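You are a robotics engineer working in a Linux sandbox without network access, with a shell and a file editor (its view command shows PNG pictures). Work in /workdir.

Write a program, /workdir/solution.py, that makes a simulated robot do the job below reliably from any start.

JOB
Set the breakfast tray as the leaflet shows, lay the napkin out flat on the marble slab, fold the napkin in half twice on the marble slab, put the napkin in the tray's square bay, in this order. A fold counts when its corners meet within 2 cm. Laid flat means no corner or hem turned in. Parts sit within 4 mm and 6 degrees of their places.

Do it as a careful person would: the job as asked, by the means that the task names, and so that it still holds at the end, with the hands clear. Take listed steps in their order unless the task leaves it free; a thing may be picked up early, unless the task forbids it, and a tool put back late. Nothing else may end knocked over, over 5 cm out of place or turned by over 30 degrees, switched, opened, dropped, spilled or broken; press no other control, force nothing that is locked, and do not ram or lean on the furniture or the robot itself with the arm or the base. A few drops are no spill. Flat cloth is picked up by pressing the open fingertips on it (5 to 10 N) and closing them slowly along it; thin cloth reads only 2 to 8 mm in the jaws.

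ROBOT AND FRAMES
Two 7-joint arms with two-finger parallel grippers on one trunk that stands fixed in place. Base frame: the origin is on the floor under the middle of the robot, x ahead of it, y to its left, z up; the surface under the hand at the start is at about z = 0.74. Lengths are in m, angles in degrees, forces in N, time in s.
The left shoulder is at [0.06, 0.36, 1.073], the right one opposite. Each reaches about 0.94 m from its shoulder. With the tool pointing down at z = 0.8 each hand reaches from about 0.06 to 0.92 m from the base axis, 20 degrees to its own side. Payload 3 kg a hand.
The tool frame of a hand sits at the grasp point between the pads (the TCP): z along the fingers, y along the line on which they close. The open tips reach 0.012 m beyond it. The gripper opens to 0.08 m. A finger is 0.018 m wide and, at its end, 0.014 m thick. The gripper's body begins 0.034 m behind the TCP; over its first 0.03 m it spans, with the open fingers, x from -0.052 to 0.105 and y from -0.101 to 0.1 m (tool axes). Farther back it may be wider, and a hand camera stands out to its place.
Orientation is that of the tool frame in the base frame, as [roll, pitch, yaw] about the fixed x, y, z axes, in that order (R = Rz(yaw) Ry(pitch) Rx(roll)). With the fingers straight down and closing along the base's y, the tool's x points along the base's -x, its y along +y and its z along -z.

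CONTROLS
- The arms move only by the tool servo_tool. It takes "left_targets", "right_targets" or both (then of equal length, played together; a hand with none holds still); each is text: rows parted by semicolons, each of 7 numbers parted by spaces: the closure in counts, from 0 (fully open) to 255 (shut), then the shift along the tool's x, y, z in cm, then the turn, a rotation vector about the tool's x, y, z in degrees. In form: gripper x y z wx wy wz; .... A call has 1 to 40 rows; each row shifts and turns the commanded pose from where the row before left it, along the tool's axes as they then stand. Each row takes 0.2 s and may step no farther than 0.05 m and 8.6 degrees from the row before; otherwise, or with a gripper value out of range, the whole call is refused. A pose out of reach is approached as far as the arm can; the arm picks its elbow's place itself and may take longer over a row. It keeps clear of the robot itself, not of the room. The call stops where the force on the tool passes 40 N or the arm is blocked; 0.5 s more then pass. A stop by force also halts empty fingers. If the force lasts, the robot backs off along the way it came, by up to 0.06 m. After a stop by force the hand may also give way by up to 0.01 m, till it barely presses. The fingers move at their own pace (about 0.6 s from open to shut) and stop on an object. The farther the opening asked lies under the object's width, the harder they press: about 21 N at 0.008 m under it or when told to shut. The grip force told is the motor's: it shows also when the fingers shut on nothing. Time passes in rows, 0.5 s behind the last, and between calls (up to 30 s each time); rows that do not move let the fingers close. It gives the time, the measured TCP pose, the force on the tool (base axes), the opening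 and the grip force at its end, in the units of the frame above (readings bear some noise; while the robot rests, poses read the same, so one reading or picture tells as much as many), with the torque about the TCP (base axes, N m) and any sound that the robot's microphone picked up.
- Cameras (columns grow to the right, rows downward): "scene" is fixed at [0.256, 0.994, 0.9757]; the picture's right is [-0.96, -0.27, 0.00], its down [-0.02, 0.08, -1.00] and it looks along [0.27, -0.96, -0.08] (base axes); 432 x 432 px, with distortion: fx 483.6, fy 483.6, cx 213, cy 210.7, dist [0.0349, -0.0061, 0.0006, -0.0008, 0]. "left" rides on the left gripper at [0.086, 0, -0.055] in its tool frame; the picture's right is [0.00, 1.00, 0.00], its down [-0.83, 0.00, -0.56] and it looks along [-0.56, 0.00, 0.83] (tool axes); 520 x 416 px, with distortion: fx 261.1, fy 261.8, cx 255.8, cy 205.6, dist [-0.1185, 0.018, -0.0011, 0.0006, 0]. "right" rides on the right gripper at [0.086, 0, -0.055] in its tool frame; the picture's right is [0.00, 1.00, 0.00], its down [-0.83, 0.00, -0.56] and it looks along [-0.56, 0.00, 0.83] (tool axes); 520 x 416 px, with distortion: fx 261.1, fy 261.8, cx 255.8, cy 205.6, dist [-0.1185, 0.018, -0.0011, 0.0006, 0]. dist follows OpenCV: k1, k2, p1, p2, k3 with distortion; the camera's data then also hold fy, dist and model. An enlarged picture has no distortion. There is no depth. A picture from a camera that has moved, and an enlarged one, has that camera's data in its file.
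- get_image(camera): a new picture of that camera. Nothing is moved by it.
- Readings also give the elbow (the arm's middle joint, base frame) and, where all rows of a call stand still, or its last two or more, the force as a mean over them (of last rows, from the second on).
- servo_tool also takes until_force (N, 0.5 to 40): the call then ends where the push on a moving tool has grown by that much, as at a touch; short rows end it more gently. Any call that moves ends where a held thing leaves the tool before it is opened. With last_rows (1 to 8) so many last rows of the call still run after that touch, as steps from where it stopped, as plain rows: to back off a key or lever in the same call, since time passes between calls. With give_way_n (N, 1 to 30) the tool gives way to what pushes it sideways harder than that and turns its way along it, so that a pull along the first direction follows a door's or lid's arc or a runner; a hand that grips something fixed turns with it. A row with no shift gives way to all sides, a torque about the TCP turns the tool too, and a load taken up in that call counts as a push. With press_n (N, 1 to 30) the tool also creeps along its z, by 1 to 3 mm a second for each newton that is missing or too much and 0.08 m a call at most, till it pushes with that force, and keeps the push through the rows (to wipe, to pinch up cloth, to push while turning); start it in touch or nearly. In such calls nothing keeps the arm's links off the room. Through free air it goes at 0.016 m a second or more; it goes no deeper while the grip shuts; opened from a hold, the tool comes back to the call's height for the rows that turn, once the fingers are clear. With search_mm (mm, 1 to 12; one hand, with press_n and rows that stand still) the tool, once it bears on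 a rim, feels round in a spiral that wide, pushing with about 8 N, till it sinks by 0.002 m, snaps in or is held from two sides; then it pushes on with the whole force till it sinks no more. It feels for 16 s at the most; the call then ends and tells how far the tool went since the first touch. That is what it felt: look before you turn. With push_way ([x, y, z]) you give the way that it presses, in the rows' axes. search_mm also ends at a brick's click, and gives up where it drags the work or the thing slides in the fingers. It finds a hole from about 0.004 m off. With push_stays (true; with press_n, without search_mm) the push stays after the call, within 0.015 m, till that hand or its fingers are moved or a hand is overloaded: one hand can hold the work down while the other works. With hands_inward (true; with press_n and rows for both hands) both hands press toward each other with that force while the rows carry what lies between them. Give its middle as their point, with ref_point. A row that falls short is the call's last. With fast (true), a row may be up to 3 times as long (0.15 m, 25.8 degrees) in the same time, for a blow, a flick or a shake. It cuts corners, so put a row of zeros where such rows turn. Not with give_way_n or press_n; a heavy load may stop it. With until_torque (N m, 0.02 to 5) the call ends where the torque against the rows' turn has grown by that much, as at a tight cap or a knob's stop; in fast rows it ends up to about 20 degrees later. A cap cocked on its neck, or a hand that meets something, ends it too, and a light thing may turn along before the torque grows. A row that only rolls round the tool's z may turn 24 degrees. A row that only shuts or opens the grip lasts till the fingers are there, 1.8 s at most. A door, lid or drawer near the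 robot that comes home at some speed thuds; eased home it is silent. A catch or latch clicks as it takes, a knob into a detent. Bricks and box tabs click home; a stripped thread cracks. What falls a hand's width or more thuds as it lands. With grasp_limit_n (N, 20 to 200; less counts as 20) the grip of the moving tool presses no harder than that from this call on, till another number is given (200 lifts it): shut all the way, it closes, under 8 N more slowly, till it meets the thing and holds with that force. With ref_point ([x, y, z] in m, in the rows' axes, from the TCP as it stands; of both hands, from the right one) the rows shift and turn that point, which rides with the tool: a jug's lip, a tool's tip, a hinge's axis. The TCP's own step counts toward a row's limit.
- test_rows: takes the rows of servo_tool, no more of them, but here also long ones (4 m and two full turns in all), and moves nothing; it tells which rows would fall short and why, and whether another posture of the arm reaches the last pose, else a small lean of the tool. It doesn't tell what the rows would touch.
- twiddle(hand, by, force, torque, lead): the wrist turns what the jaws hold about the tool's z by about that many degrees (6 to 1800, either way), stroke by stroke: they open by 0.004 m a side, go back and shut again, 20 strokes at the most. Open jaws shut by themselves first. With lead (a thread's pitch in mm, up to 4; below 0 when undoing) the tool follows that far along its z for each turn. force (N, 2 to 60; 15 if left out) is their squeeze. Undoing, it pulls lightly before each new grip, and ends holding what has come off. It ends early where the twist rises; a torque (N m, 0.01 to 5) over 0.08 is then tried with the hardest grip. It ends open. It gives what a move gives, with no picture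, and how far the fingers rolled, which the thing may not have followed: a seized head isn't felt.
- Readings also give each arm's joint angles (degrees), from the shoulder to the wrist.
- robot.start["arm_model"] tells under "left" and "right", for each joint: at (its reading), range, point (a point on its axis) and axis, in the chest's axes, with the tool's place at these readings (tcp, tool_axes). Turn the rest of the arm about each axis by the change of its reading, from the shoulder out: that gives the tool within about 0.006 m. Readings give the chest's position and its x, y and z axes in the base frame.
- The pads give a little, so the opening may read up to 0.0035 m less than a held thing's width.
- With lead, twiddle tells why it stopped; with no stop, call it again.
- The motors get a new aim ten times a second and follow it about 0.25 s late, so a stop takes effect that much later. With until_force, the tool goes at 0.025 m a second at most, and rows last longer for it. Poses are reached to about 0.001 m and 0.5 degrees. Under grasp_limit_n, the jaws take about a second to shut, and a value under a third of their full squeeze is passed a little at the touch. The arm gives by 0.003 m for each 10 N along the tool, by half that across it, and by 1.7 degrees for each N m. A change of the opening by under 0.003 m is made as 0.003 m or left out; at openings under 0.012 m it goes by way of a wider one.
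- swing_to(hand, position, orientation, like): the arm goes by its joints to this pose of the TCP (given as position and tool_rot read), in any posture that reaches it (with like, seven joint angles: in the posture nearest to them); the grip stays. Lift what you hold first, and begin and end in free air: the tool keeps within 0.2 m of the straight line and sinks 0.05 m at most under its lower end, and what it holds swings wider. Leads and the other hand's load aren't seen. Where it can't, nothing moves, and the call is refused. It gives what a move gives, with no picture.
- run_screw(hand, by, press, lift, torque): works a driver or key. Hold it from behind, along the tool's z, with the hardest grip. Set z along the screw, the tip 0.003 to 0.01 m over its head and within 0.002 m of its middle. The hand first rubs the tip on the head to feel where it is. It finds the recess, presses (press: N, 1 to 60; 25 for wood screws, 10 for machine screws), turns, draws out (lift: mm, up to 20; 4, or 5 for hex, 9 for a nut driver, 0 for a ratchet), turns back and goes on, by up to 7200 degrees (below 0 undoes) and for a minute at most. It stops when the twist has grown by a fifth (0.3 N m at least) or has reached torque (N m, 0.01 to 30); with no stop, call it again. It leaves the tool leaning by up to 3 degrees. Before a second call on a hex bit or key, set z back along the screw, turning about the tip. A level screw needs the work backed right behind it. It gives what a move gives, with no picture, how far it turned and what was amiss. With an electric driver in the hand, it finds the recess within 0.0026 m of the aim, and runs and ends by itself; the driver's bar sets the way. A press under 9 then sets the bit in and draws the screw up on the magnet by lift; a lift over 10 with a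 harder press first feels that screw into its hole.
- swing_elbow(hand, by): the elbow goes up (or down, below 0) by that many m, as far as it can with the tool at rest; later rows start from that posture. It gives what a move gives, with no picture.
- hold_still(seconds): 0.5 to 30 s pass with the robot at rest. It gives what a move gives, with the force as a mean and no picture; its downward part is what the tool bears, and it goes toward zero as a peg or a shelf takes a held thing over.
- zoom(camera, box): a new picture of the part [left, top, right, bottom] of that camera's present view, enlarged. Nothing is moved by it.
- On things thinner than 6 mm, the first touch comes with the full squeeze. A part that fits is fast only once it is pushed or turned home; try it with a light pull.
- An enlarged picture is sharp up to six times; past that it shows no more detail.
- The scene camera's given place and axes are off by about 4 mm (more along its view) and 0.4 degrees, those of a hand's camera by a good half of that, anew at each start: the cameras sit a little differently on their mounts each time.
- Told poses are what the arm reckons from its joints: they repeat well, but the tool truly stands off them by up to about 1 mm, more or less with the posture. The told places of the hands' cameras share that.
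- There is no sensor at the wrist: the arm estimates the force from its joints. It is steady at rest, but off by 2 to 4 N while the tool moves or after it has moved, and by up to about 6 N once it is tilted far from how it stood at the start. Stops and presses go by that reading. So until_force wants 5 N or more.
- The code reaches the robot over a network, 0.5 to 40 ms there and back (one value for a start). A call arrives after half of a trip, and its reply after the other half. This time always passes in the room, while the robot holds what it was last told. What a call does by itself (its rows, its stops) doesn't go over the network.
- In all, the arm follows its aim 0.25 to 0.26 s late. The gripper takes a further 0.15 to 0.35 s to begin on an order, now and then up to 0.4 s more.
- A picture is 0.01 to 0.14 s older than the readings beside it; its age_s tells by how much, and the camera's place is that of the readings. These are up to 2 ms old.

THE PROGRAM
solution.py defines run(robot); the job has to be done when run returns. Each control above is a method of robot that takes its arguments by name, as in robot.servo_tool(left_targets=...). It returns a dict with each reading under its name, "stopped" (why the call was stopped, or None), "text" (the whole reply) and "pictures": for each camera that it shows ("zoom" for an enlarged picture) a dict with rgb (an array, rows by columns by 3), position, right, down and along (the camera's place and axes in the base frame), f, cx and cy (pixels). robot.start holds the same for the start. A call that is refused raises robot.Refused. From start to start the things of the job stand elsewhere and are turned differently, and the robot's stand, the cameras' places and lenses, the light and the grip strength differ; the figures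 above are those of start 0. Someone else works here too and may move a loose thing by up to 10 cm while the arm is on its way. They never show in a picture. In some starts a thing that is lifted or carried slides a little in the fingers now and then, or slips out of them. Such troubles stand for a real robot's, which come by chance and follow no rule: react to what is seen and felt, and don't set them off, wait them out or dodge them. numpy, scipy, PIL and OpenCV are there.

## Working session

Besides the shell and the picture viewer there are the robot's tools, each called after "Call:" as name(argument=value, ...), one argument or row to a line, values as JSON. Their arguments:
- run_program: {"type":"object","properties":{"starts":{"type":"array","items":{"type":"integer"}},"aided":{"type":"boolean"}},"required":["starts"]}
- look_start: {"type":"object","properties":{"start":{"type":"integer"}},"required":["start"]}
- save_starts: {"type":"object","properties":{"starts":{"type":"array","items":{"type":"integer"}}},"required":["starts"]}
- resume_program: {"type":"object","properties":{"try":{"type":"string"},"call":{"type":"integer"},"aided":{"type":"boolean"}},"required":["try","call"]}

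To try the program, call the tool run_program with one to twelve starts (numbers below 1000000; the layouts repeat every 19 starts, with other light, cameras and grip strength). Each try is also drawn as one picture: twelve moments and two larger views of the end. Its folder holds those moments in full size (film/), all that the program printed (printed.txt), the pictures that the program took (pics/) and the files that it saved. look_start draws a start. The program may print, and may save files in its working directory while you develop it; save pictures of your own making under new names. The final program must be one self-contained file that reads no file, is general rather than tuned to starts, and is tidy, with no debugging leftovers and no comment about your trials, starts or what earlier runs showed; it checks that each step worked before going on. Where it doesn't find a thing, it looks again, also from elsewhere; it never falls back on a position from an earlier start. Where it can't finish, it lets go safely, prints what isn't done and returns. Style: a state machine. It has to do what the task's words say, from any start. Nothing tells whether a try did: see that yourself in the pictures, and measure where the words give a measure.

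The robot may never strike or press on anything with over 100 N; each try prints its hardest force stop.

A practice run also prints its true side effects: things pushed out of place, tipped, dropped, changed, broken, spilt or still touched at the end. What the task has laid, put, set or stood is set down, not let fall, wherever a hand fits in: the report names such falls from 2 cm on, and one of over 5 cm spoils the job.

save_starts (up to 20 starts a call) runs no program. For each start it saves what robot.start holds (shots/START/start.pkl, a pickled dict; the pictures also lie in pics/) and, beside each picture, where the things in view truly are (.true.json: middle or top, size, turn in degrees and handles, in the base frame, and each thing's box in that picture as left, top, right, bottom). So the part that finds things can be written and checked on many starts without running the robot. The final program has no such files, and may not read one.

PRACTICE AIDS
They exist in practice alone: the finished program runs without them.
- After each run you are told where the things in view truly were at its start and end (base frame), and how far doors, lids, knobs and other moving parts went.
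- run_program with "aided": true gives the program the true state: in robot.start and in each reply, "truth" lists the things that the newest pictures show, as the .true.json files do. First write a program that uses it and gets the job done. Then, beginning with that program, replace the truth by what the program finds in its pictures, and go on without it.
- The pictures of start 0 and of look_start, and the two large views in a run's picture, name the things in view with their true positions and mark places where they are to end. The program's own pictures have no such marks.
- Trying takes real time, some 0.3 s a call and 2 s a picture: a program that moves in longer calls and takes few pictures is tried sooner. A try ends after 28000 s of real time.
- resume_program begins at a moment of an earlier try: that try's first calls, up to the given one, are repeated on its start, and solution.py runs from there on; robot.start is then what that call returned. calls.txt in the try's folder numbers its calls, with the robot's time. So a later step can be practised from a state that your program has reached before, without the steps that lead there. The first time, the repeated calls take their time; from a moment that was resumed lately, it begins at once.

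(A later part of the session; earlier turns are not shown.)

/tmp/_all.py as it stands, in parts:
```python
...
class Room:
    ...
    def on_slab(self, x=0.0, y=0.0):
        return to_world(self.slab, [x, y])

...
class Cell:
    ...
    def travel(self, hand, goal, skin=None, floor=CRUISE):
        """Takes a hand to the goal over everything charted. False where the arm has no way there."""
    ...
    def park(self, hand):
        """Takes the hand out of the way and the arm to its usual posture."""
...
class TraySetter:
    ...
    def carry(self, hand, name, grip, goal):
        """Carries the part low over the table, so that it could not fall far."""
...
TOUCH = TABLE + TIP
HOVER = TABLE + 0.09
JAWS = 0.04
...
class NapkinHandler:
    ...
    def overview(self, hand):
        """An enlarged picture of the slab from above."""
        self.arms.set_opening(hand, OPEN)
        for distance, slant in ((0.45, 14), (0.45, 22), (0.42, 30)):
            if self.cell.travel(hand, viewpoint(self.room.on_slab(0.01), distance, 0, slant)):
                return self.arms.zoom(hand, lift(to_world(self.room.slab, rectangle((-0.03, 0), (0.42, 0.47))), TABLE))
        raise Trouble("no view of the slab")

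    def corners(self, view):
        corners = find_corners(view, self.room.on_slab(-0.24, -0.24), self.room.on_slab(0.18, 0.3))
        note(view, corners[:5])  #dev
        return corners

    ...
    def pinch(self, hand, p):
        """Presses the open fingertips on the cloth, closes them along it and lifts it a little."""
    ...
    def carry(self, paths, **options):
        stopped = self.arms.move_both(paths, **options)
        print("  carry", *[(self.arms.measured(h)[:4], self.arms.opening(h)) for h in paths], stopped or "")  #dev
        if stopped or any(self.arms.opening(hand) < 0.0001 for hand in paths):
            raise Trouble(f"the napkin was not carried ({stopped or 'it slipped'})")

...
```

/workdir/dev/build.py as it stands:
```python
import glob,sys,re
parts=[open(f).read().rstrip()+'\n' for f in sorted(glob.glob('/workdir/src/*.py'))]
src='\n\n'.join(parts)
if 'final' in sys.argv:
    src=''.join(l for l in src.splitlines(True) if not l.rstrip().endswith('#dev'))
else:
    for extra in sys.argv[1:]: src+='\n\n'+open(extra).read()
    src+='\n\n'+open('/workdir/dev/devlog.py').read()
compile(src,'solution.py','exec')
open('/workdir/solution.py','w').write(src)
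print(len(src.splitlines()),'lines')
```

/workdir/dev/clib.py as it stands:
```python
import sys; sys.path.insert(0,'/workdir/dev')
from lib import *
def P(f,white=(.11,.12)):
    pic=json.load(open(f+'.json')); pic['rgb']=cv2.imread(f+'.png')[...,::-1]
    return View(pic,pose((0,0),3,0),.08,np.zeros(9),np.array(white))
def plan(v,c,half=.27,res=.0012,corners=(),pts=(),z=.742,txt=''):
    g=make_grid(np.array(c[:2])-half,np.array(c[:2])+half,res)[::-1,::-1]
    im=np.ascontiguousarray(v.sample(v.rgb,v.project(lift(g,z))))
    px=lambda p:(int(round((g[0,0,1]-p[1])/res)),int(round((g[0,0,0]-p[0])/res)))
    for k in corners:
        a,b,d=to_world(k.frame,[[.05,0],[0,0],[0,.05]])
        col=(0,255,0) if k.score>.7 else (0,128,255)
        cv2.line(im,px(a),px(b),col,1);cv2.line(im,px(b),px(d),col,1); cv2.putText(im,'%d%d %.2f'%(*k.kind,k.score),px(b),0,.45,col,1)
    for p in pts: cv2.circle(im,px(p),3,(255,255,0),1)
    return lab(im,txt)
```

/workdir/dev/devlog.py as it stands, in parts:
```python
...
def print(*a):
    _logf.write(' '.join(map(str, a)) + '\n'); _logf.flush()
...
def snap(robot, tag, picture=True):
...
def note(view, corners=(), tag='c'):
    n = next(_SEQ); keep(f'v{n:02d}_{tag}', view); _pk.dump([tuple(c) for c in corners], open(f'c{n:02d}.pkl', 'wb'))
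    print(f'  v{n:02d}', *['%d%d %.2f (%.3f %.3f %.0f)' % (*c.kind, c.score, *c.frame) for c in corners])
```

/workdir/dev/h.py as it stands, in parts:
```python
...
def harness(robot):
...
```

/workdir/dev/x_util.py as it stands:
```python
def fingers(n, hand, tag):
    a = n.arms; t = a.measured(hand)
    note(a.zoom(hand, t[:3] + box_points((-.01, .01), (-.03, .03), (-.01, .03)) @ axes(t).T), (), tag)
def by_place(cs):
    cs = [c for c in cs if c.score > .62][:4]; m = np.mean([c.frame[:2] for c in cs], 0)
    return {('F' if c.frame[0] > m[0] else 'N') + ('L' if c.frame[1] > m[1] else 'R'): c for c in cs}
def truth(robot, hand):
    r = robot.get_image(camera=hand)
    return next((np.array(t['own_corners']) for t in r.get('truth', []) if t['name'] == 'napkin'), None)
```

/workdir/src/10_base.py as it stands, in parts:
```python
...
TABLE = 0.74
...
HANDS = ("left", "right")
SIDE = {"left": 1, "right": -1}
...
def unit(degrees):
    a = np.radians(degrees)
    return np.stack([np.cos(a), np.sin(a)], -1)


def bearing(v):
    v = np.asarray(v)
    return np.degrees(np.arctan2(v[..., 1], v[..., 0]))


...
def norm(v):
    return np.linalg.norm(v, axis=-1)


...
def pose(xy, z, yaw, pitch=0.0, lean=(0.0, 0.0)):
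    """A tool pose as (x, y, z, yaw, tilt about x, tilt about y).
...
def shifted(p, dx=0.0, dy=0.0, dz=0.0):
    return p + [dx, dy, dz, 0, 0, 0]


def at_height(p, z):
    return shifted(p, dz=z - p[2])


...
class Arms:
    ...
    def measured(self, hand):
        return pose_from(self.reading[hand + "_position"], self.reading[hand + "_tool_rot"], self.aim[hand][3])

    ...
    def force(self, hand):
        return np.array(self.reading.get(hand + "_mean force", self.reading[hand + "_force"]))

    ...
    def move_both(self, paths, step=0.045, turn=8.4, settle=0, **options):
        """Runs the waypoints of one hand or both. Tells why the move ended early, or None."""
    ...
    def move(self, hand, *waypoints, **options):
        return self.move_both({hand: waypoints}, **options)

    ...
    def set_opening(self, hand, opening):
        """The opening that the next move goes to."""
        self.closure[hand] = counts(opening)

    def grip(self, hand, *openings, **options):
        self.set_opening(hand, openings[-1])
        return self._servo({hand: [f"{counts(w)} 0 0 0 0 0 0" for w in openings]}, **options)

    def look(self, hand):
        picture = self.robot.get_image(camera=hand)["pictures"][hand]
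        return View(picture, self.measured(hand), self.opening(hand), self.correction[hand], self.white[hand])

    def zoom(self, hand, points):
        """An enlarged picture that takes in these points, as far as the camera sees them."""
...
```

View /workdir/view/a.png

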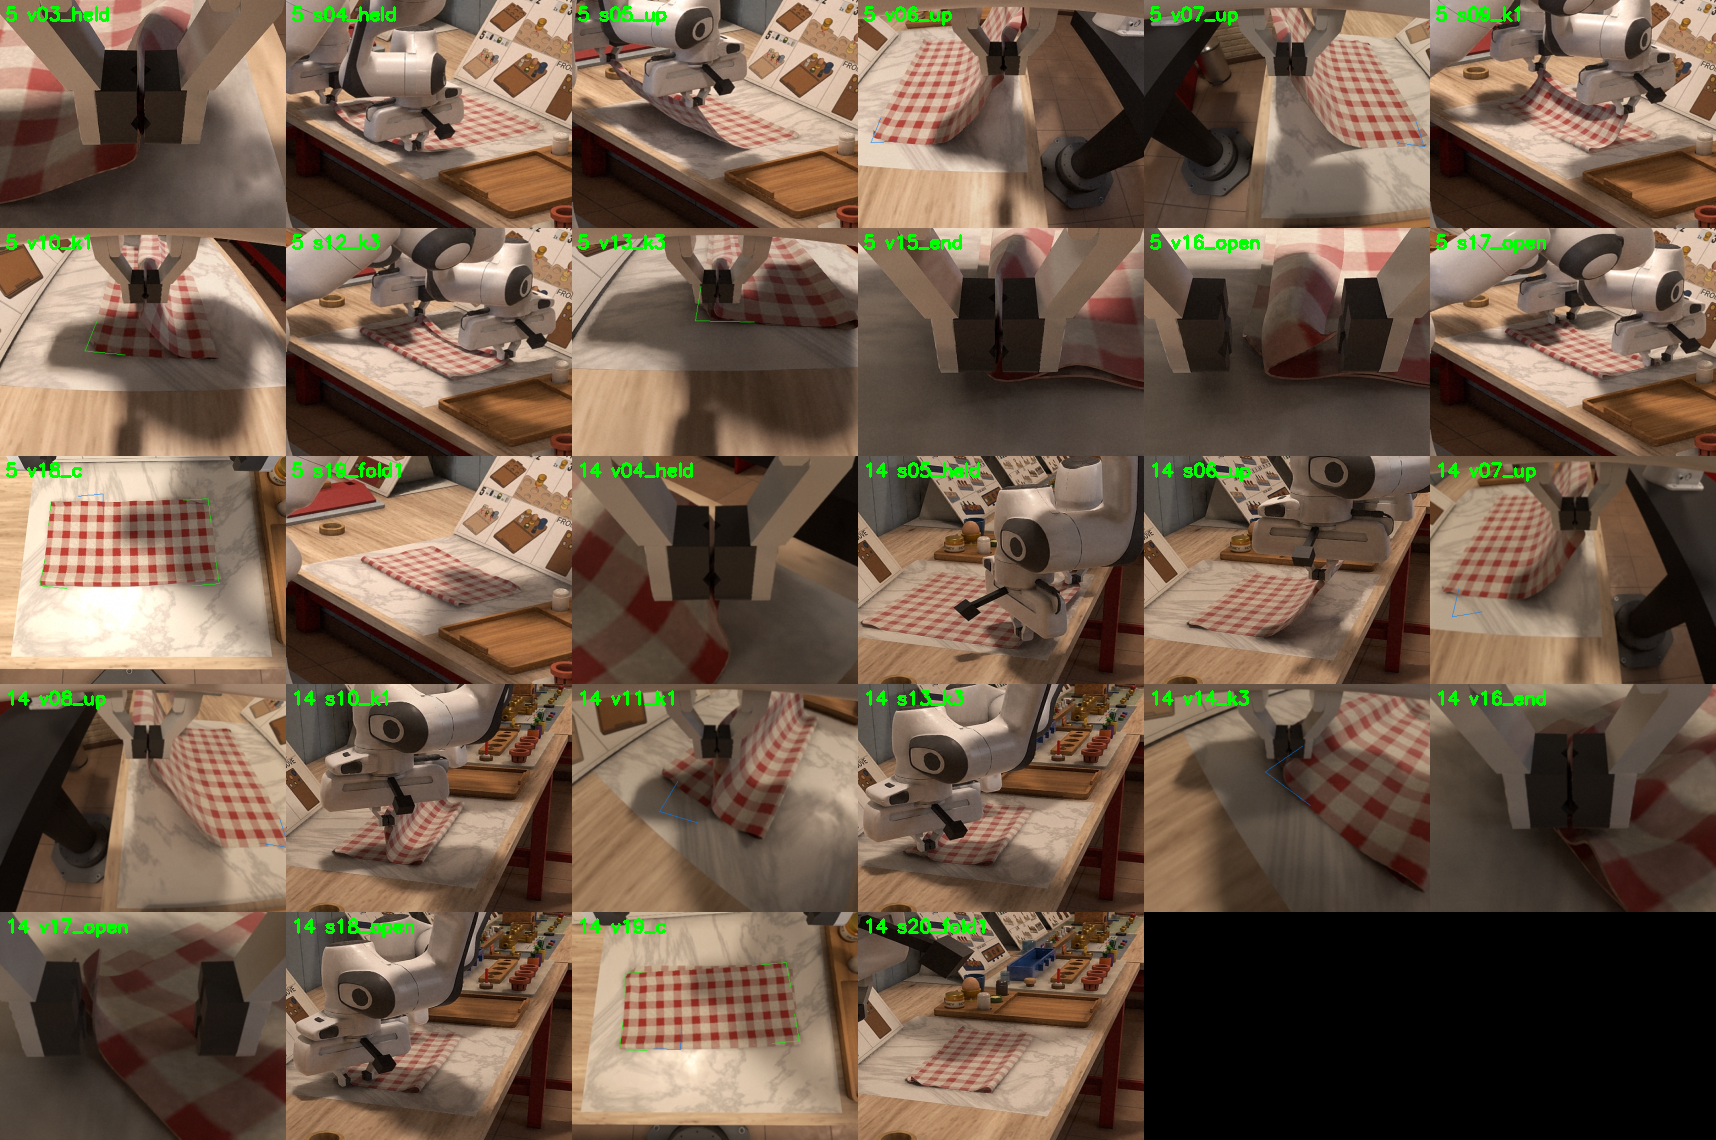

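```bash
cd /workdir && cat > dev/x_iron.py <<'E'
def run(robot):
    cell, n = harness(robot); a, room = cell.arms, cell.room
    hand = 'left'; cell.park('right')
    def report(tag):
        a.move(hand, at_height(a.aim[hand], TOUCH + .06), step=.02)
        r = robot.zoom(camera=hand, box=[130, 104, 390, 312]); cv2.imwrite(f's{next(_SEQ):02d}_{tag}.png', r['pictures']['zoom']['rgb'][::-1, ::-1, ::-1])
        T = truth(robot, hand); print('NAP', tag, T[2:].tolist(), 'hems', norm(T[:, :2] - np.roll(T, 1, 0)[:, :2])); return T
    def down(p):
        a.move(hand, at_height(p, TOUCH + .06), at_height(p, TOUCH + .02), settle=1)
        a.move(hand, at_height(p, TOUCH - 0.008), step=0.004, until_force=5)
    a.set_opening(hand, 0)
    cell.travel(hand, pose(room.on_slab(.1, .16), TOUCH + .06, 0, -15))
    T = report('before')
    if room.slab[0] > .6:
        for k, (back, wait) in enumerate(((.018, .5), (.008, .5), (.018, 6))):
            down(pose(T[3, :2] - back, 0, 0, -15)); robot.hold_still(seconds=wait); T = report(f'pat{k}')
        a.set_opening(hand, 0); down(pose(T[3, :2] - .03, 0, 0, -15))
        z = a.aim[hand][2]; a.move(hand, at_height(a.aim[hand], z + .0025)); a.move(hand, shifted(a.aim[hand], .02, .04), step=.006); T = report('skim')
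    else:
        for k, (bx, by) in enumerate(((.012, .025), (.03, .025))):
            a.set_opening(hand, 0); down(pose(T[3, :2] - [bx, by], 0, 0, -15))
            a.grip(hand, 0, .02, .04, .06, .06, press_n=4); a.aim[hand] = a.measured(hand); T = report(f'part{k}')
        a.set_opening(hand, 0); down(pose(T[3, :2] - .012, 0, 0, -15)); robot.hold_still(seconds=.5); T = report('pat')
    cell.park('left'); n.corners(n.overview('right')); snap(robot, 'end')
E
python3 dev/build.py dev/h.py dev/x_util.py dev/x_iron.py
```

```text
1595 lines
```

Call:
resume_program(
  try="019_start5",
  call=286,
  aided=true,
)

```text
start 5: the program ran to its end; ended at 473 s after 40 calls; force stops 0; side effects: none; picture: runs/028_start5/film.png
truly, at the start (base frame, m): blue coffee beaker middle [0.81, 0.248, 0.773], turned 38.0 degrees; small honey pot middle [0.751, 0.333, 0.766], turned -120.0 degrees; yellow egg cup middle [0.634, 0.227, 0.763], turned -93.0 degrees; boiled egg middle [0.71, 0.234, 0.767], turned -140.0 degrees; salt shaker middle [0.544, 0.224, 0.769], turned 178.0 degrees; pepper shaker middle [0.489, 0.233, 0.769], turned -145.0 degrees; napkin middle [0.638, -0.044, 0.756], its own corners [[0.654, -0.016, 0.741], [0.733, -0.039, 0.743], [0.705, -0.144, 0.742], [0.497, 0.008, 0.741]], 34% lying open; marble slab top [0.645, -0.06, 0.74], turned 90.0 degrees; tray's square bay top [0.571, -0.406, 0.747], turned -90.0 degrees; short roof peg middle [0.5, 0.697, 0.767], turned -90.0 degrees; short roof peg middle [0.545, 0.697, 0.767], turned -90.0 degrees; fat ball middle [0.505, 0.61, 0.781], turned -90.0 degrees; fat ball middle [0.505, 0.53, 0.781], turned -90.0 degrees; joinery board middle [0.63, 0.775, 0.759], turned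 -90.0 degrees; feeder floor middle [0.685, 0.775, 0.776], turned -90.0 degrees; fat ball middle [0.505, 0.45, 0.781], turned -90.0 degrees
truly, at the end (base frame, m): blue coffee beaker middle [0.777, -0.478, 0.78], turned -111.0 degrees; small honey pot middle [0.776, -0.335, 0.773], turned 136.0 degrees; yellow egg cup middle [0.761, -0.405, 0.77], turned -123.0 degrees; boiled egg middle [0.761, -0.405, 0.802], turned 161.0 degrees; salt shaker middle [0.705, -0.335, 0.776], turned 148.0 degrees; pepper shaker middle [0.705, -0.476, 0.776], turned 155.0 degrees; green butter pot middle [0.701, -0.406, 0.761], turned 7.0 degrees; napkin middle [0.638, -0.03, 0.741], its own corners [[0.477, 0.131, 0.742], [0.48, -0.19, 0.741], [0.796, -0.192, 0.75], [0.79, 0.115, 0.747]], 96% lying open; marble slab top [0.645, -0.06, 0.74], turned 90.0 degrees; tray's square bay top [0.571, -0.406, 0.747], turned -90.0 degrees; red feeder roof middle [0.675, 0.5, 0.78], turned 0.0 degrees; breakfast leaflet middle [0.913, -0.038, 0.873], turned -89.0 degrees; wooden egg rest middle [0.61, 0.32, 0.749], turned -90.0 degrees; joinery board middle [0.63, 0.775, 0.759], turned -90.0 degrees
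```

Call:
resume_program(
  try="020_start14",
  call=500,
  aided=true,
)

```text
start 14: the program ran to its end; ended at 794 s after 33 calls; force stops 0; side effects: none; picture: runs/029_start14/film.png
truly, at the start (base frame, m): blue coffee beaker middle [0.377, 0.318, 0.773], turned 169.0 degrees; small honey pot middle [0.515, 0.179, 0.766], turned 90.0 degrees; yellow egg cup middle [0.602, 0.244, 0.763], turned -98.0 degrees; boiled egg middle [0.398, 0.233, 0.767], turned -148.0 degrees; salt shaker middle [0.496, 0.252, 0.769], turned -28.0 degrees; pepper shaker middle [0.653, 0.354, 0.769], turned -22.0 degrees; green butter pot middle [0.453, 0.33, 0.754], turned 93.0 degrees; napkin middle [0.494, -0.045, 0.753], its own corners [[0.527, -0.013, 0.741], [0.595, -0.073, 0.741], [0.525, -0.192, 0.741], [0.347, 0.01, 0.741]], 38% lying open; marble slab top [0.545, -0.06, 0.74], turned 90.0 degrees; tray's square bay top [0.471, -0.406, 0.747], turned -90.0 degrees; wooden egg rest middle [0.51, 0.32, 0.749], turned -90.0 degrees; red feeder roof middle [0.575, 0.5, 0.78], turned 0.0 degrees; fat ball middle [0.405, 0.45, 0.781], turned -90.0 degrees; breakfast tray middle [0.538, -0.406, 0.756], turned -90.0 degrees; breakfast leaflet middle [0.814, 0.033, 0.873], turned -85.0 degrees; fat ball middle [0.405, 0.53, 0.781], turned -90.0 degrees
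truly, at the end (base frame, m): blue coffee beaker middle [0.676, -0.477, 0.78], turned 19.0 degrees; small honey pot middle [0.676, -0.335, 0.773], turned 153.0 degrees; yellow egg cup middle [0.661, -0.406, 0.77], turned -111.0 degrees; boiled egg middle [0.661, -0.406, 0.802], turned 152.0 degrees; salt shaker middle [0.606, -0.336, 0.776], turned -118.0 degrees; pepper shaker middle [0.605, -0.475, 0.776], turned -22.0 degrees; green butter pot middle [0.6, -0.405, 0.761], turned -162.0 degrees; napkin middle [0.536, -0.021, 0.741], its own corners [[0.378, 0.142, 0.741], [0.374, -0.179, 0.741], [0.696, -0.184, 0.744], [0.695, 0.126, 0.749]], 99% lying open; marble slab top [0.545, -0.06, 0.74], turned 90.0 degrees; tray's square bay top [0.471, -0.406, 0.747], turned -90.0 degrees; fat ball middle [0.405, 0.53, 0.781], turned -90.0 degrees; fat ball middle [0.405, 0.45, 0.781], turned -90.0 degrees; red feeder roof middle [0.575, 0.5, 0.78], turned 0.0 degrees; joinery board middle [0.53, 0.775, 0.759], turned -90.0 degrees; wooden egg rest middle [0.51, 0.32, 0.749], turned -90.0 degrees; breakfast leaflet middle [0.814, 0.033, 0.873], turned -85.0 degrees
```

```bash
cd /workdir && python3 dev/see.py 5 0.55 028_:s0[0-4]* 029_:s0[0-3]*; grep -hE "NAP|PINCH|  v|^    [lr]|Error|Trouble|HARD|span" runs/02[89]*/log.txt | cut -c1-170
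```

```text
NAP before [[0.796, -0.192, 0.75], [0.788, 0.116, 0.747]] hems [0.3114 0.321  0.316  0.3081]
NAP pat0 [[0.796, -0.192, 0.75], [0.789, 0.115, 0.747]] hems [0.3124 0.321  0.316  0.3071]
NAP pat1 [[0.796, -0.192, 0.75], [0.789, 0.115, 0.747]] hems [0.3124 0.321  0.316  0.3071]
NAP pat2 [[0.796, -0.192, 0.75], [0.789, 0.115, 0.747]] hems [0.3124 0.321  0.316  0.3071]
NAP skim [[0.796, -0.192, 0.75], [0.79, 0.115, 0.747]] hems [0.3134 0.321  0.316  0.3071]
  v05 01 0.98 (0.482 -0.188 2) 11 0.89 (0.800 -0.188 91) 00 0.86 (0.474 0.132 270) 00 0.65 (0.505 0.132 270) 10 0.64 (0.796 0.030 173)
NAP end [[0.477, 0.131, 0.742], [0.48, -0.19, 0.741], [0.796, -0.192, 0.75], [0.79, 0.115, 0.747]] 0.96 0.754
NAP before [[0.682, -0.206, 0.744], [0.691, 0.105, 0.752]] hems [0.3134 0.3195 0.3218 0.3111]
NAP part0 [[0.682, -0.206, 0.744], [0.694, 0.104, 0.751]] hems [0.3165 0.3195 0.3218 0.3102]
NAP part1 [[0.696, -0.184, 0.744], [0.694, 0.126, 0.751]] hems [0.3174 0.32   0.322  0.31  ]
NAP pat [[0.696, -0.184, 0.744], [0.695, 0.126, 0.749]] hems [0.3174 0.321  0.322  0.31  ]
  v04 01 0.99 (0.376 -0.177 1) 00 0.96 (0.375 0.142 271) 11 0.95 (0.695 -0.183 90) 10 0.69 (0.699 0.137 176) 10 0.62 (0.700 0.104 172)
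NAP end [[0.378, 0.142, 0.741], [0.374, -0.179, 0.741], [0.696, -0.184, 0.744], [0.695, 0.126, 0.749]] 0.99 0.749
```

View /workdir/view/a.png

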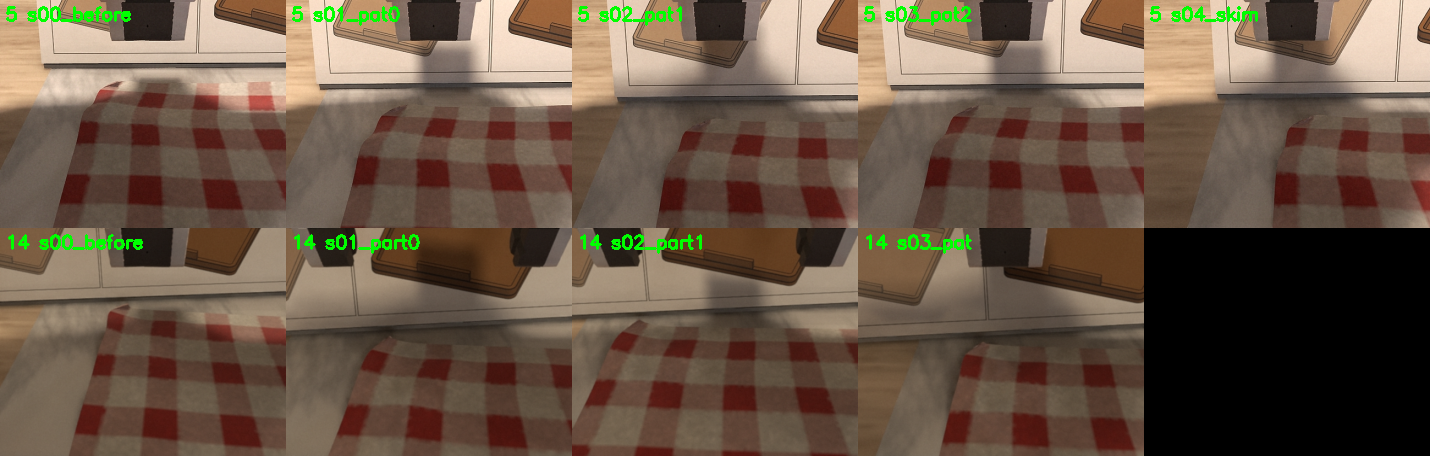

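```bash
cd /workdir && cat > dev/x_fold2.py <<'E'
def gaps(T):
    D = T[:, None] - T[None]; return 'GAP xy %.1f 3d %.1f z %.1f' % (norm(D[..., :2]).max() * 1000, norm(D).max() * 1000, np.ptp(T[:, 2]) * 1000)
def run(robot):
    cell, n = harness(robot); a, room = cell.arms, cell.room
    hand = 'right'; T = snap(robot, 'before')
    L, R = T[[0, 3], :2].mean(0), T[[1, 2], :2].mean(0); yaw = bearing(L - R) - 90; u, w = unit(yaw), unit(yaw + 90)
    d, roll = (.014, 2) if room.slab[0] > .6 else (.028, 0)
    p = pose(L - .078 * u - d * w, TOUCH, yaw, 0, roll * w)
    a.set_opening(hand, JAWS); cell.travel(hand, at_height(p, HOVER)); note(a.look(hand), (), 'hover')
    n.pinch(hand, p); note(a.look(hand), (), 'held'); snap(robot, 'held')
    end = R - .078 * u + .014 * w
    for k, (back, z) in enumerate(((.25, .09), (.17, .15), (.10, .13), (.055, .095), (.025, .06), (0.005, .035), (0, .021))):
        n.carry({hand: [pose(end + back * w, TABLE + z, yaw)]}, step=.015, settle=1)
        if k in (1, 3, 5, 6):
            snap(robot, 'k%d' % k); note(a.look(hand), (), 'k%d' % k)
    a.set_opening(hand, .03); a.move(hand, a.aim[hand], settle=3); snap(robot, 'open')
    a.move(hand, shifted(a.aim[hand], *(-.035 * w)), step=.008); a.move(hand, at_height(a.aim[hand], HOVER), step=.02)
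    note(n.overview('right'), (), 'fold2'); print(gaps(snap(robot, 'fold2')))
E
python3 dev/build.py dev/h.py dev/x_util.py dev/x_fold2.py; tail -qn1 runs/02[67]*/calls.txt
```

```text
1589 lines
346 484.5 s zoom
566 824.4 s zoom
```

Call:
resume_program(
  try="026_start5",
  call=346,
  aided=true,
)

```text
start 5: the program ran to its end; ended at 498 s after 12 calls; force stops 0; side effects: none; picture: runs/030_start5/film.png
truly, at the start (base frame, m): blue coffee beaker middle [0.81, 0.248, 0.773], turned 38.0 degrees; small honey pot middle [0.751, 0.333, 0.766], turned -120.0 degrees; yellow egg cup middle [0.634, 0.227, 0.763], turned -93.0 degrees; boiled egg middle [0.71, 0.234, 0.767], turned -140.0 degrees; salt shaker middle [0.544, 0.224, 0.769], turned 178.0 degrees; pepper shaker middle [0.489, 0.233, 0.769], turned -145.0 degrees; napkin middle [0.638, -0.044, 0.756], its own corners [[0.654, -0.016, 0.741], [0.733, -0.039, 0.743], [0.705, -0.144, 0.742], [0.497, 0.008, 0.741]], 34% lying open; marble slab top [0.645, -0.06, 0.74], turned 90.0 degrees; tray's square bay top [0.571, -0.406, 0.747], turned -90.0 degrees; short roof peg middle [0.5, 0.697, 0.767], turned -90.0 degrees; short roof peg middle [0.545, 0.697, 0.767], turned -90.0 degrees; fat ball middle [0.505, 0.61, 0.781], turned -90.0 degrees; fat ball middle [0.505, 0.53, 0.781], turned -90.0 degrees; joinery board middle [0.63, 0.775, 0.759], turned -90.0 degrees; feeder floor middle [0.685, 0.775, 0.776], turned -90.0 degrees; fat ball middle [0.505, 0.45, 0.781], turned -90.0 degrees
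truly, at the end (base frame, m): blue coffee beaker middle [0.777, -0.478, 0.78], turned -111.0 degrees; small honey pot middle [0.776, -0.335, 0.773], turned 136.0 degrees; yellow egg cup middle [0.761, -0.405, 0.77], turned -123.0 degrees; boiled egg middle [0.761, -0.405, 0.802], turned 161.0 degrees; salt shaker middle [0.705, -0.335, 0.776], turned 148.0 degrees; pepper shaker middle [0.705, -0.476, 0.776], turned 155.0 degrees; green butter pot middle [0.701, -0.406, 0.761], turned 7.0 degrees; napkin middle [0.642, -0.04, 0.742], its own corners [[0.725, 0.121, 0.745], [0.716, -0.195, 0.756], [0.717, -0.194, 0.741], [0.706, 0.111, 0.744]], 50% lying open; marble slab top [0.645, -0.06, 0.74], turned 90.0 degrees; tray's square bay top [0.571, -0.406, 0.747], turned -90.0 degrees; wooden egg rest middle [0.61, 0.32, 0.749], turned -90.0 degrees; breakfast leaflet middle [0.913, -0.038, 0.873], turned -89.0 degrees; fat ball middle [0.505, 0.53, 0.781], turned -90.0 degrees; fat ball middle [0.505, 0.61, 0.781], turned -90.0 degrees; fat ball middle [0.505, 0.45, 0.781], turned -90.0 degrees; short roof peg middle [0.5, 0.697, 0.767], turned -90.0 degrees
```

Call:
resume_program(
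  try="027_start14",
  call=566,
  aided=true,
)

```text
start 14: the program ran to its end; ended at 860 s after 35 calls; force stops 0; side effects: none; picture: runs/031_start14/film.png
truly, at the start (base frame, m): blue coffee beaker middle [0.377, 0.318, 0.773], turned 169.0 degrees; small honey pot middle [0.515, 0.179, 0.766], turned 90.0 degrees; yellow egg cup middle [0.602, 0.244, 0.763], turned -98.0 degrees; boiled egg middle [0.398, 0.233, 0.767], turned -148.0 degrees; salt shaker middle [0.496, 0.252, 0.769], turned -28.0 degrees; pepper shaker middle [0.653, 0.354, 0.769], turned -22.0 degrees; green butter pot middle [0.453, 0.33, 0.754], turned 93.0 degrees; napkin middle [0.494, -0.045, 0.753], its own corners [[0.527, -0.013, 0.741], [0.595, -0.073, 0.741], [0.525, -0.192, 0.741], [0.347, 0.01, 0.741]], 38% lying open; marble slab top [0.545, -0.06, 0.74], turned 90.0 degrees; tray's square bay top [0.471, -0.406, 0.747], turned -90.0 degrees; wooden egg rest middle [0.51, 0.32, 0.749], turned -90.0 degrees; red feeder roof middle [0.575, 0.5, 0.78], turned 0.0 degrees; fat ball middle [0.405, 0.45, 0.781], turned -90.0 degrees; breakfast tray middle [0.538, -0.406, 0.756], turned -90.0 degrees; breakfast leaflet middle [0.814, 0.033, 0.873], turned -85.0 degrees; fat ball middle [0.405, 0.53, 0.781], turned -90.0 degrees
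truly, at the end (base frame, m): blue coffee beaker middle [0.676, -0.477, 0.78], turned 19.0 degrees; small honey pot middle [0.676, -0.335, 0.773], turned 153.0 degrees; yellow egg cup middle [0.661, -0.406, 0.77], turned -111.0 degrees; boiled egg middle [0.661, -0.406, 0.802], turned 152.0 degrees; salt shaker middle [0.606, -0.336, 0.776], turned -118.0 degrees; pepper shaker middle [0.605, -0.475, 0.776], turned -22.0 degrees; green butter pot middle [0.6, -0.405, 0.761], turned -162.0 degrees; napkin middle [0.546, -0.136, 0.746], its own corners [[0.599, -0.199, 0.763], [0.611, -0.198, 0.743], [0.608, -0.212, 0.741], [0.605, -0.051, 0.762]], 30% lying open; marble slab top [0.545, -0.06, 0.74], turned 90.0 degrees; tray's square bay top [0.471, -0.406, 0.747], turned -90.0 degrees; fat ball middle [0.405, 0.53, 0.781], turned -90.0 degrees; fat ball middle [0.405, 0.61, 0.781], turned -90.0 degrees; fat ball middle [0.405, 0.45, 0.781], turned -90.0 degrees; short roof peg middle [0.4, 0.697, 0.767], turned -90.0 degrees; short roof peg middle [0.445, 0.697, 0.767], turned -90.0 degrees; red feeder roof middle [0.575, 0.5, 0.78], turned 0.0 degrees
```

```bash
cd /workdir && python3 dev/see.py 6 0.55 030_:*_held*,*_k[1356]*,*_fold2* 031_:*_held*,*_k[1356]*,*_fold2*; grep -hE "NAP|PINCH|GAP|Error|Trouble|HARD|span" runs/03[01]*/log.txt | cut -c1-170
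```

```text
NAP before [[0.726, 0.122, 0.744], [0.716, -0.194, 0.756], [0.717, -0.194, 0.741], [0.707, 0.113, 0.743]] 0.51 0.756
  PINCH right [ 0.6385  0.1035  0.752   0.     -2.      0.    ] 0.7537 0.0
NAP held [[0.725, 0.121, 0.745], [0.716, -0.195, 0.756], [0.717, -0.194, 0.741], [0.706, 0.111, 0.744]] 0.5 0.756
    raise Trouble(f"the napkin was not carried ({stopped or 'it slipped'})")
<run_path>.Trouble: the napkin was not carried (it slipped)
NAP before [[0.587, 0.102, 0.758], [0.609, -0.205, 0.754], [0.614, -0.217, 0.744], [0.598, 0.093, 0.75]] 0.51 0.758
  PINCH right [ 0.5164  0.0648  0.752   3.5243 -0.      0.    ] 0.7536 0.0021
NAP held [[0.573, 0.112, 0.754], [0.605, -0.19, 0.753], [0.61, -0.207, 0.744], [0.598, 0.099, 0.751]] 0.5 0.774
NAP k1 [[0.574, 0.013, 0.858], [0.606, -0.189, 0.754], [0.61, -0.207, 0.744], [0.605, 0.095, 0.756]] 0.38 0.891
NAP k3 [[0.586, -0.101, 0.807], [0.606, -0.189, 0.754], [0.61, -0.207, 0.744], [0.621, -0.001, 0.741]] 0.33 0.836
NAP k5 [[0.597, -0.155, 0.758], [0.606, -0.19, 0.752], [0.61, -0.207, 0.744], [0.611, -0.024, 0.741]] 0.29 0.778
NAP k6 [[0.599, -0.163, 0.76], [0.612, -0.194, 0.745], [0.609, -0.208, 0.745], [0.609, -0.025, 0.741]] 0.29 0.775
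NAP open [[0.601, -0.164, 0.759], [0.612, -0.194, 0.742], [0.609, -0.208, 0.745], [0.609, -0.025, 0.741]] 0.29 0.776
NAP fold2 [[0.599, -0.199, 0.763], [0.611, -0.198, 0.743], [0.608, -0.212, 0.741], [0.605, -0.051, 0.762]] 0.3 0.768
GAP xy 161.0 3d 162.4 z 22.0
```

View /workdir/view/a.png

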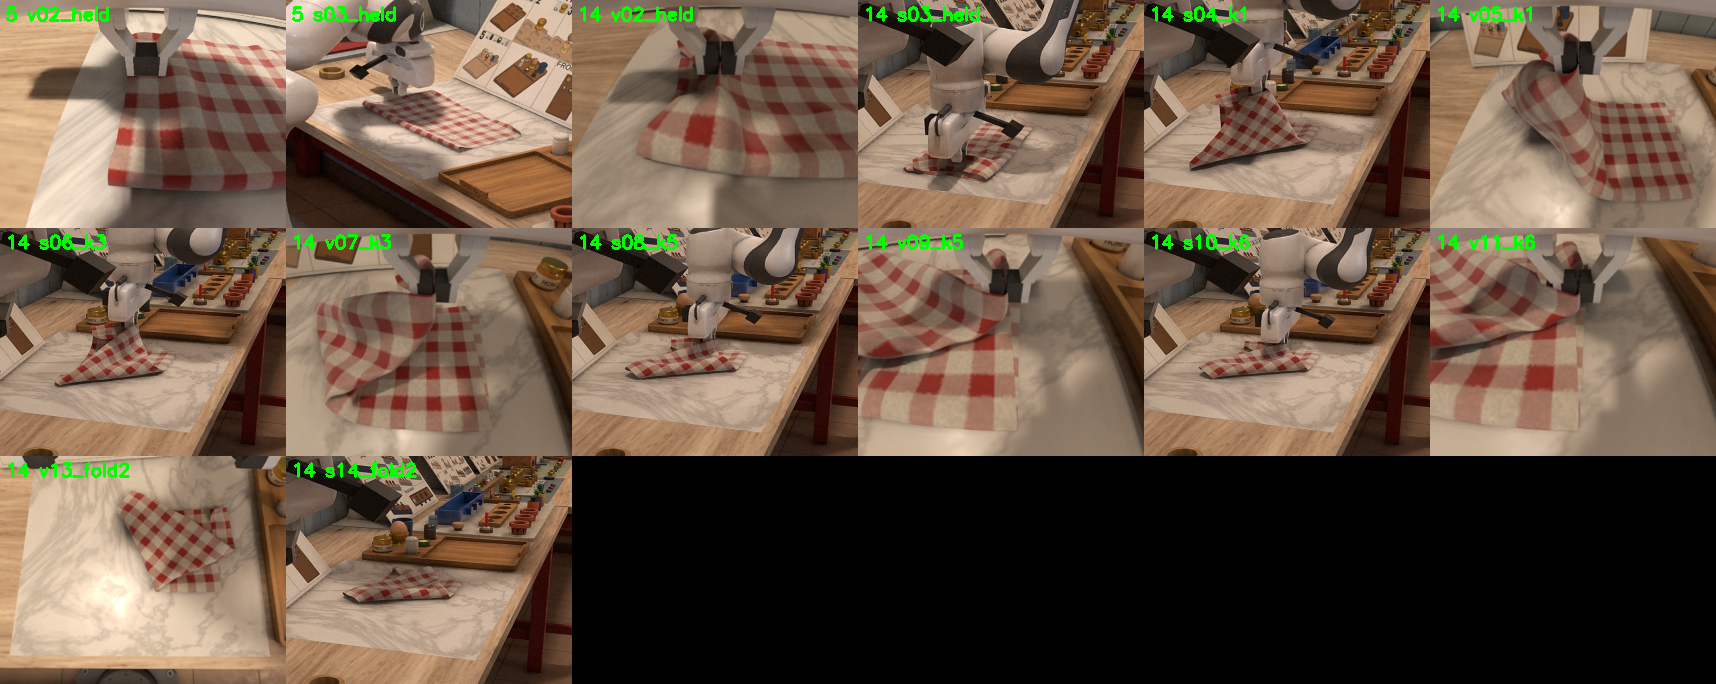

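```bash
cd /workdir && cat >> dev/x_util.py <<'E'
def gaps(T):
    D = T[:, None] - T[None]; return 'GAP xy %.1f 3d %.1f z %.1f' % (norm(D[..., :2]).max() * 1000, norm(D).max() * 1000, np.ptp(T[:, 2]) * 1000)
def slide(n, hand, p, q, w=.07, F=4):
    a = n.arms; a.set_opening(hand, w)
    n.cell.travel(hand, at_height(p, HOVER)); a.move(hand, at_height(p, TOUCH + .025), settle=1)
    a.move(hand, at_height(p, TOUCH - 0.008), step=0.004, until_force=5)
    st = a.move(hand, at_height(q, a.aim[hand][2]), step=.008, turn=4, press_n=F, settle=1); a.aim[hand] = a.measured(hand)
    print('slide', st, a.aim[hand], a.force(hand))
    a.move(hand, at_height(a.aim[hand], HOVER), step=.02)
E
cat > dev/x_fold2.py <<'E'
def run(robot):
    cell, n = harness(robot); a, room = cell.arms, cell.room
    T = snap(robot, 'before')
    L, R = T[[0, 3], :2].mean(0), T[[1, 2], :2].mean(0); yaw = bearing(L - R) - 90; u = unit(yaw)
    slide(n, 'right', pose((L + R) / 2 - .078 * u, TOUCH, yaw), pose(room.on_slab(-.035, .02), TOUCH, 90))
    note(n.overview('right'), (), 'turned'); T = snap(robot, 'turned'); cell.park('right')
    N, F = T[[0, 3], :2].mean(0), T[[1, 2], :2].mean(0); yaw = bearing(F - N); u, w = unit(yaw), unit(yaw + 90)
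    P = {'left': pose(N + .014 * u - .008 * w, TOUCH, yaw - 90), 'right': pose(N + .014 * u - .143 * w, TOUCH, yaw + 90)}
    LEAN = {h: np.append(np.zeros(4), pose((0, 0), 0, 0, 0, 12 * SIDE[h] * w)[4:]) for h in HANDS}
    for h in HANDS:
        a.set_opening(h, JAWS); print(cell.travel(h, at_height(P[h] + LEAN[h], HOVER))); note(a.look(h), (), 'hover')
    for h in HANDS:
        n.pinch(h, P[h] + LEAN[h]); fingers(n, h, 'held')
    T = snap(robot, 'held')
    span = norm((a.aim['left'] - a.aim['right'])[:2]); c = (a.aim['left'][:2] + a.aim['right'][:2]) / 2
    def both(c, z, yaw): n.carry({h: [pose(c + SIDE[h] * unit(yaw + 90) * span / 2, TABLE + z, yaw - 90 * SIDE[h]) + LEAN[h]] for h in HANDS}, step=.015, settle=1)
    both(c - .02 * u, .08, yaw); both(c, .16, yaw); T = snap(robot, 'up')
    for k, (back, z) in enumerate(((.11, .135), (.06, .10), (.025, .065), (0.005, .04), (0, .022))):
        F = T[[1, 2], :2].mean(0)
        both(F - (back + .012) * u - (.006 + span / 2) * w, z, yaw); T = snap(robot, 'k%d' % k)
        if k in (1, 3): note(a.look('left'), (), 'k%d' % k); note(a.look('right'), (), 'k%d' % k)
    fingers(n, 'left', 'end')
    for h in HANDS: a.set_opening(h, .03)
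    a.move_both({h: [a.aim[h]] for h in HANDS}, settle=3)
    fingers(n, 'left', 'open'); snap(robot, 'open')
    a.move_both({h: [shifted(a.aim[h], *(.035 * u))] for h in HANDS}, step=.008)
    a.move_both({h: [at_height(a.aim[h], HOVER)] for h in HANDS}, step=.02)
    note(a.look('left'), (), 'after')
    cell.park('left'); note(n.overview('right'), (), 'fold2'); print(gaps(snap(robot, 'fold2')))
E
python3 dev/build.py dev/h.py dev/x_util.py dev/x_fold2.py
```

```text
1609 lines
```

Call:
resume_program(
  try="026_start5",
  call=346,
  aided=true,
)

```text
start 5: the program ran to its end; ended at 501 s after 10 calls; force stops 0; side effects: none; picture: runs/032_start5/film.png
truly, at the start (base frame, m): blue coffee beaker middle [0.81, 0.248, 0.773], turned 38.0 degrees; small honey pot middle [0.751, 0.333, 0.766], turned -120.0 degrees; yellow egg cup middle [0.634, 0.227, 0.763], turned -93.0 degrees; boiled egg middle [0.71, 0.234, 0.767], turned -140.0 degrees; salt shaker middle [0.544, 0.224, 0.769], turned 178.0 degrees; pepper shaker middle [0.489, 0.233, 0.769], turned -145.0 degrees; napkin middle [0.638, -0.044, 0.756], its own corners [[0.654, -0.016, 0.741], [0.733, -0.039, 0.743], [0.705, -0.144, 0.742], [0.497, 0.008, 0.741]], 34% lying open; marble slab top [0.645, -0.06, 0.74], turned 90.0 degrees; tray's square bay top [0.571, -0.406, 0.747], turned -90.0 degrees; short roof peg middle [0.5, 0.697, 0.767], turned -90.0 degrees; short roof peg middle [0.545, 0.697, 0.767], turned -90.0 degrees; fat ball middle [0.505, 0.61, 0.781], turned -90.0 degrees; fat ball middle [0.505, 0.53, 0.781], turned -90.0 degrees; joinery board middle [0.63, 0.775, 0.759], turned -90.0 degrees; feeder floor middle [0.685, 0.775, 0.776], turned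 -90.0 degrees; fat ball middle [0.505, 0.45, 0.781], turned -90.0 degrees
truly, at the end (base frame, m): blue coffee beaker middle [0.777, -0.478, 0.78], turned -111.0 degrees; small honey pot middle [0.776, -0.335, 0.773], turned 136.0 degrees; yellow egg cup middle [0.761, -0.405, 0.77], turned -123.0 degrees; boiled egg middle [0.761, -0.405, 0.802], turned 161.0 degrees; salt shaker middle [0.705, -0.335, 0.776], turned 148.0 degrees; pepper shaker middle [0.705, -0.476, 0.776], turned 155.0 degrees; green butter pot middle [0.701, -0.406, 0.761], turned 7.0 degrees; napkin middle [0.61, -0.04, 0.742], its own corners [[0.454, 0.052, 0.744], [0.771, 0.024, 0.756], [0.772, 0.023, 0.741], [0.461, 0.033, 0.743]], 50% lying open; marble slab top [0.645, -0.06, 0.74], turned 90.0 degrees; tray's square bay top [0.571, -0.406, 0.747], turned -90.0 degrees; breakfast leaflet middle [0.913, -0.038, 0.873], turned -89.0 degrees; fat ball middle [0.505, 0.53, 0.781], turned -90.0 degrees; fat ball middle [0.505, 0.61, 0.781], turned -90.0 degrees; fat ball middle [0.505, 0.45, 0.781], turned -90.0 degrees; short roof peg middle [0.5, 0.697, 0.767], turned -90.0 degrees; short roof peg middle [0.545, 0.697, 0.767], turned -90.0 degrees
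```

Call:
resume_program(
  try="027_start14",
  call=566,
  aided=true,
)

```text
start 14: the program ran to its end; ended at 880 s after 34 calls; force stops 0; side effects: napkin is still touched; picture: runs/033_start14/film.png
truly, at the start (base frame, m): blue coffee beaker middle [0.377, 0.318, 0.773], turned 169.0 degrees; small honey pot middle [0.515, 0.179, 0.766], turned 90.0 degrees; yellow egg cup middle [0.602, 0.244, 0.763], turned -98.0 degrees; boiled egg middle [0.398, 0.233, 0.767], turned -148.0 degrees; salt shaker middle [0.496, 0.252, 0.769], turned -28.0 degrees; pepper shaker middle [0.653, 0.354, 0.769], turned -22.0 degrees; green butter pot middle [0.453, 0.33, 0.754], turned 93.0 degrees; napkin middle [0.494, -0.045, 0.753], its own corners [[0.527, -0.013, 0.741], [0.595, -0.073, 0.741], [0.525, -0.192, 0.741], [0.347, 0.01, 0.741]], 38% lying open; marble slab top [0.545, -0.06, 0.74], turned 90.0 degrees; tray's square bay top [0.471, -0.406, 0.747], turned -90.0 degrees; wooden egg rest middle [0.51, 0.32, 0.749], turned -90.0 degrees; red feeder roof middle [0.575, 0.5, 0.78], turned 0.0 degrees; fat ball middle [0.405, 0.45, 0.781], turned -90.0 degrees; breakfast tray middle [0.538, -0.406, 0.756], turned -90.0 degrees; breakfast leaflet middle [0.814, 0.033, 0.873], turned -85.0 degrees; fat ball middle [0.405, 0.53, 0.781], turned -90.0 degrees
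truly, at the end (base frame, m): blue coffee beaker middle [0.676, -0.477, 0.78], turned 19.0 degrees; small honey pot middle [0.676, -0.335, 0.773], turned 153.0 degrees; yellow egg cup middle [0.661, -0.406, 0.77], turned -111.0 degrees; boiled egg middle [0.661, -0.406, 0.802], turned 152.0 degrees; salt shaker middle [0.606, -0.336, 0.776], turned -118.0 degrees; pepper shaker middle [0.605, -0.475, 0.776], turned -22.0 degrees; green butter pot middle [0.6, -0.405, 0.761], turned -162.0 degrees; napkin middle [0.468, -0.032, 0.748], its own corners [[0.352, 0.039, 0.812], [0.624, 0.021, 0.754], [0.64, 0.023, 0.744], [0.332, 0.06, 0.754]], 50% lying open; marble slab top [0.545, -0.06, 0.74], turned 90.0 degrees; wooden egg rest middle [0.51, 0.32, 0.749], turned -90.0 degrees; breakfast tray middle [0.538, -0.406, 0.756], turned -90.0 degrees; fat ball middle [0.405, 0.45, 0.781], turned -90.0 degrees
```

```bash
cd /workdir && G="v*_turned*,v*_held*,s*_up*,*_k3*,v*_open*,v*_after*,*_fold2*"; python3 dev/see.py 6 0.55 032_:$G 033_:$G; grep -hE "NAP|PINCH|GAP|Error|Trouble|HARD|slide|SHORT|False" runs/03[23]*/log.txt | cut -c1-170
```

```text
NAP before [[0.726, 0.122, 0.744], [0.716, -0.194, 0.756], [0.717, -0.194, 0.741], [0.707, 0.113, 0.743]] 0.51 0.756
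slide None [ 0.609  -0.042   0.7536 90.2     0.1     0.0003] [1.  2.2 4.6]
SHORT right [  0.1089   0.1036  -0.1396  48.2309  -0.2644 -10.8169] [ 0.6077 -0.062   1.0966  0.      0.     20.    ] ['right_joint angles: [20.4, 69.0, 35.2, 28.6, -27.4
    raise Trouble(f"the {hand} hand was stopped on its way ({stopped})")
<run_path>.Trouble: the right hand was stopped on its way (fell short)
NAP before [[0.587, 0.102, 0.758], [0.609, -0.205, 0.754], [0.614, -0.217, 0.744], [0.598, 0.093, 0.75]] 0.51 0.758
slide None [ 0.5103 -0.0449  0.7534 89.6     0.2    -0.0014] [ 2.2 -0.9  2.2]
NAP turned [[0.356, 0.035, 0.758], [0.663, 0.023, 0.754], [0.676, 0.027, 0.744], [0.366, 0.046, 0.75]] 0.51 0.758
  PINCH left [  0.3746   0.0318   0.752  -92.8763 -11.9849   0.6022] 0.7551 0.0081
  PINCH right [ 0.3678 -0.103   0.752  87.1237 11.9849 -0.6022] 0.7549 0.0
NAP held [[0.373, 0.035, 0.766], [0.64, 0.014, 0.754], [0.653, 0.018, 0.744], [0.374, 0.035, 0.771]] 0.48 0.778
    raise Trouble(f"the napkin was not carried ({stopped or 'it slipped'})")
<run_path>.Trouble: the napkin was not carried (it slipped)
```

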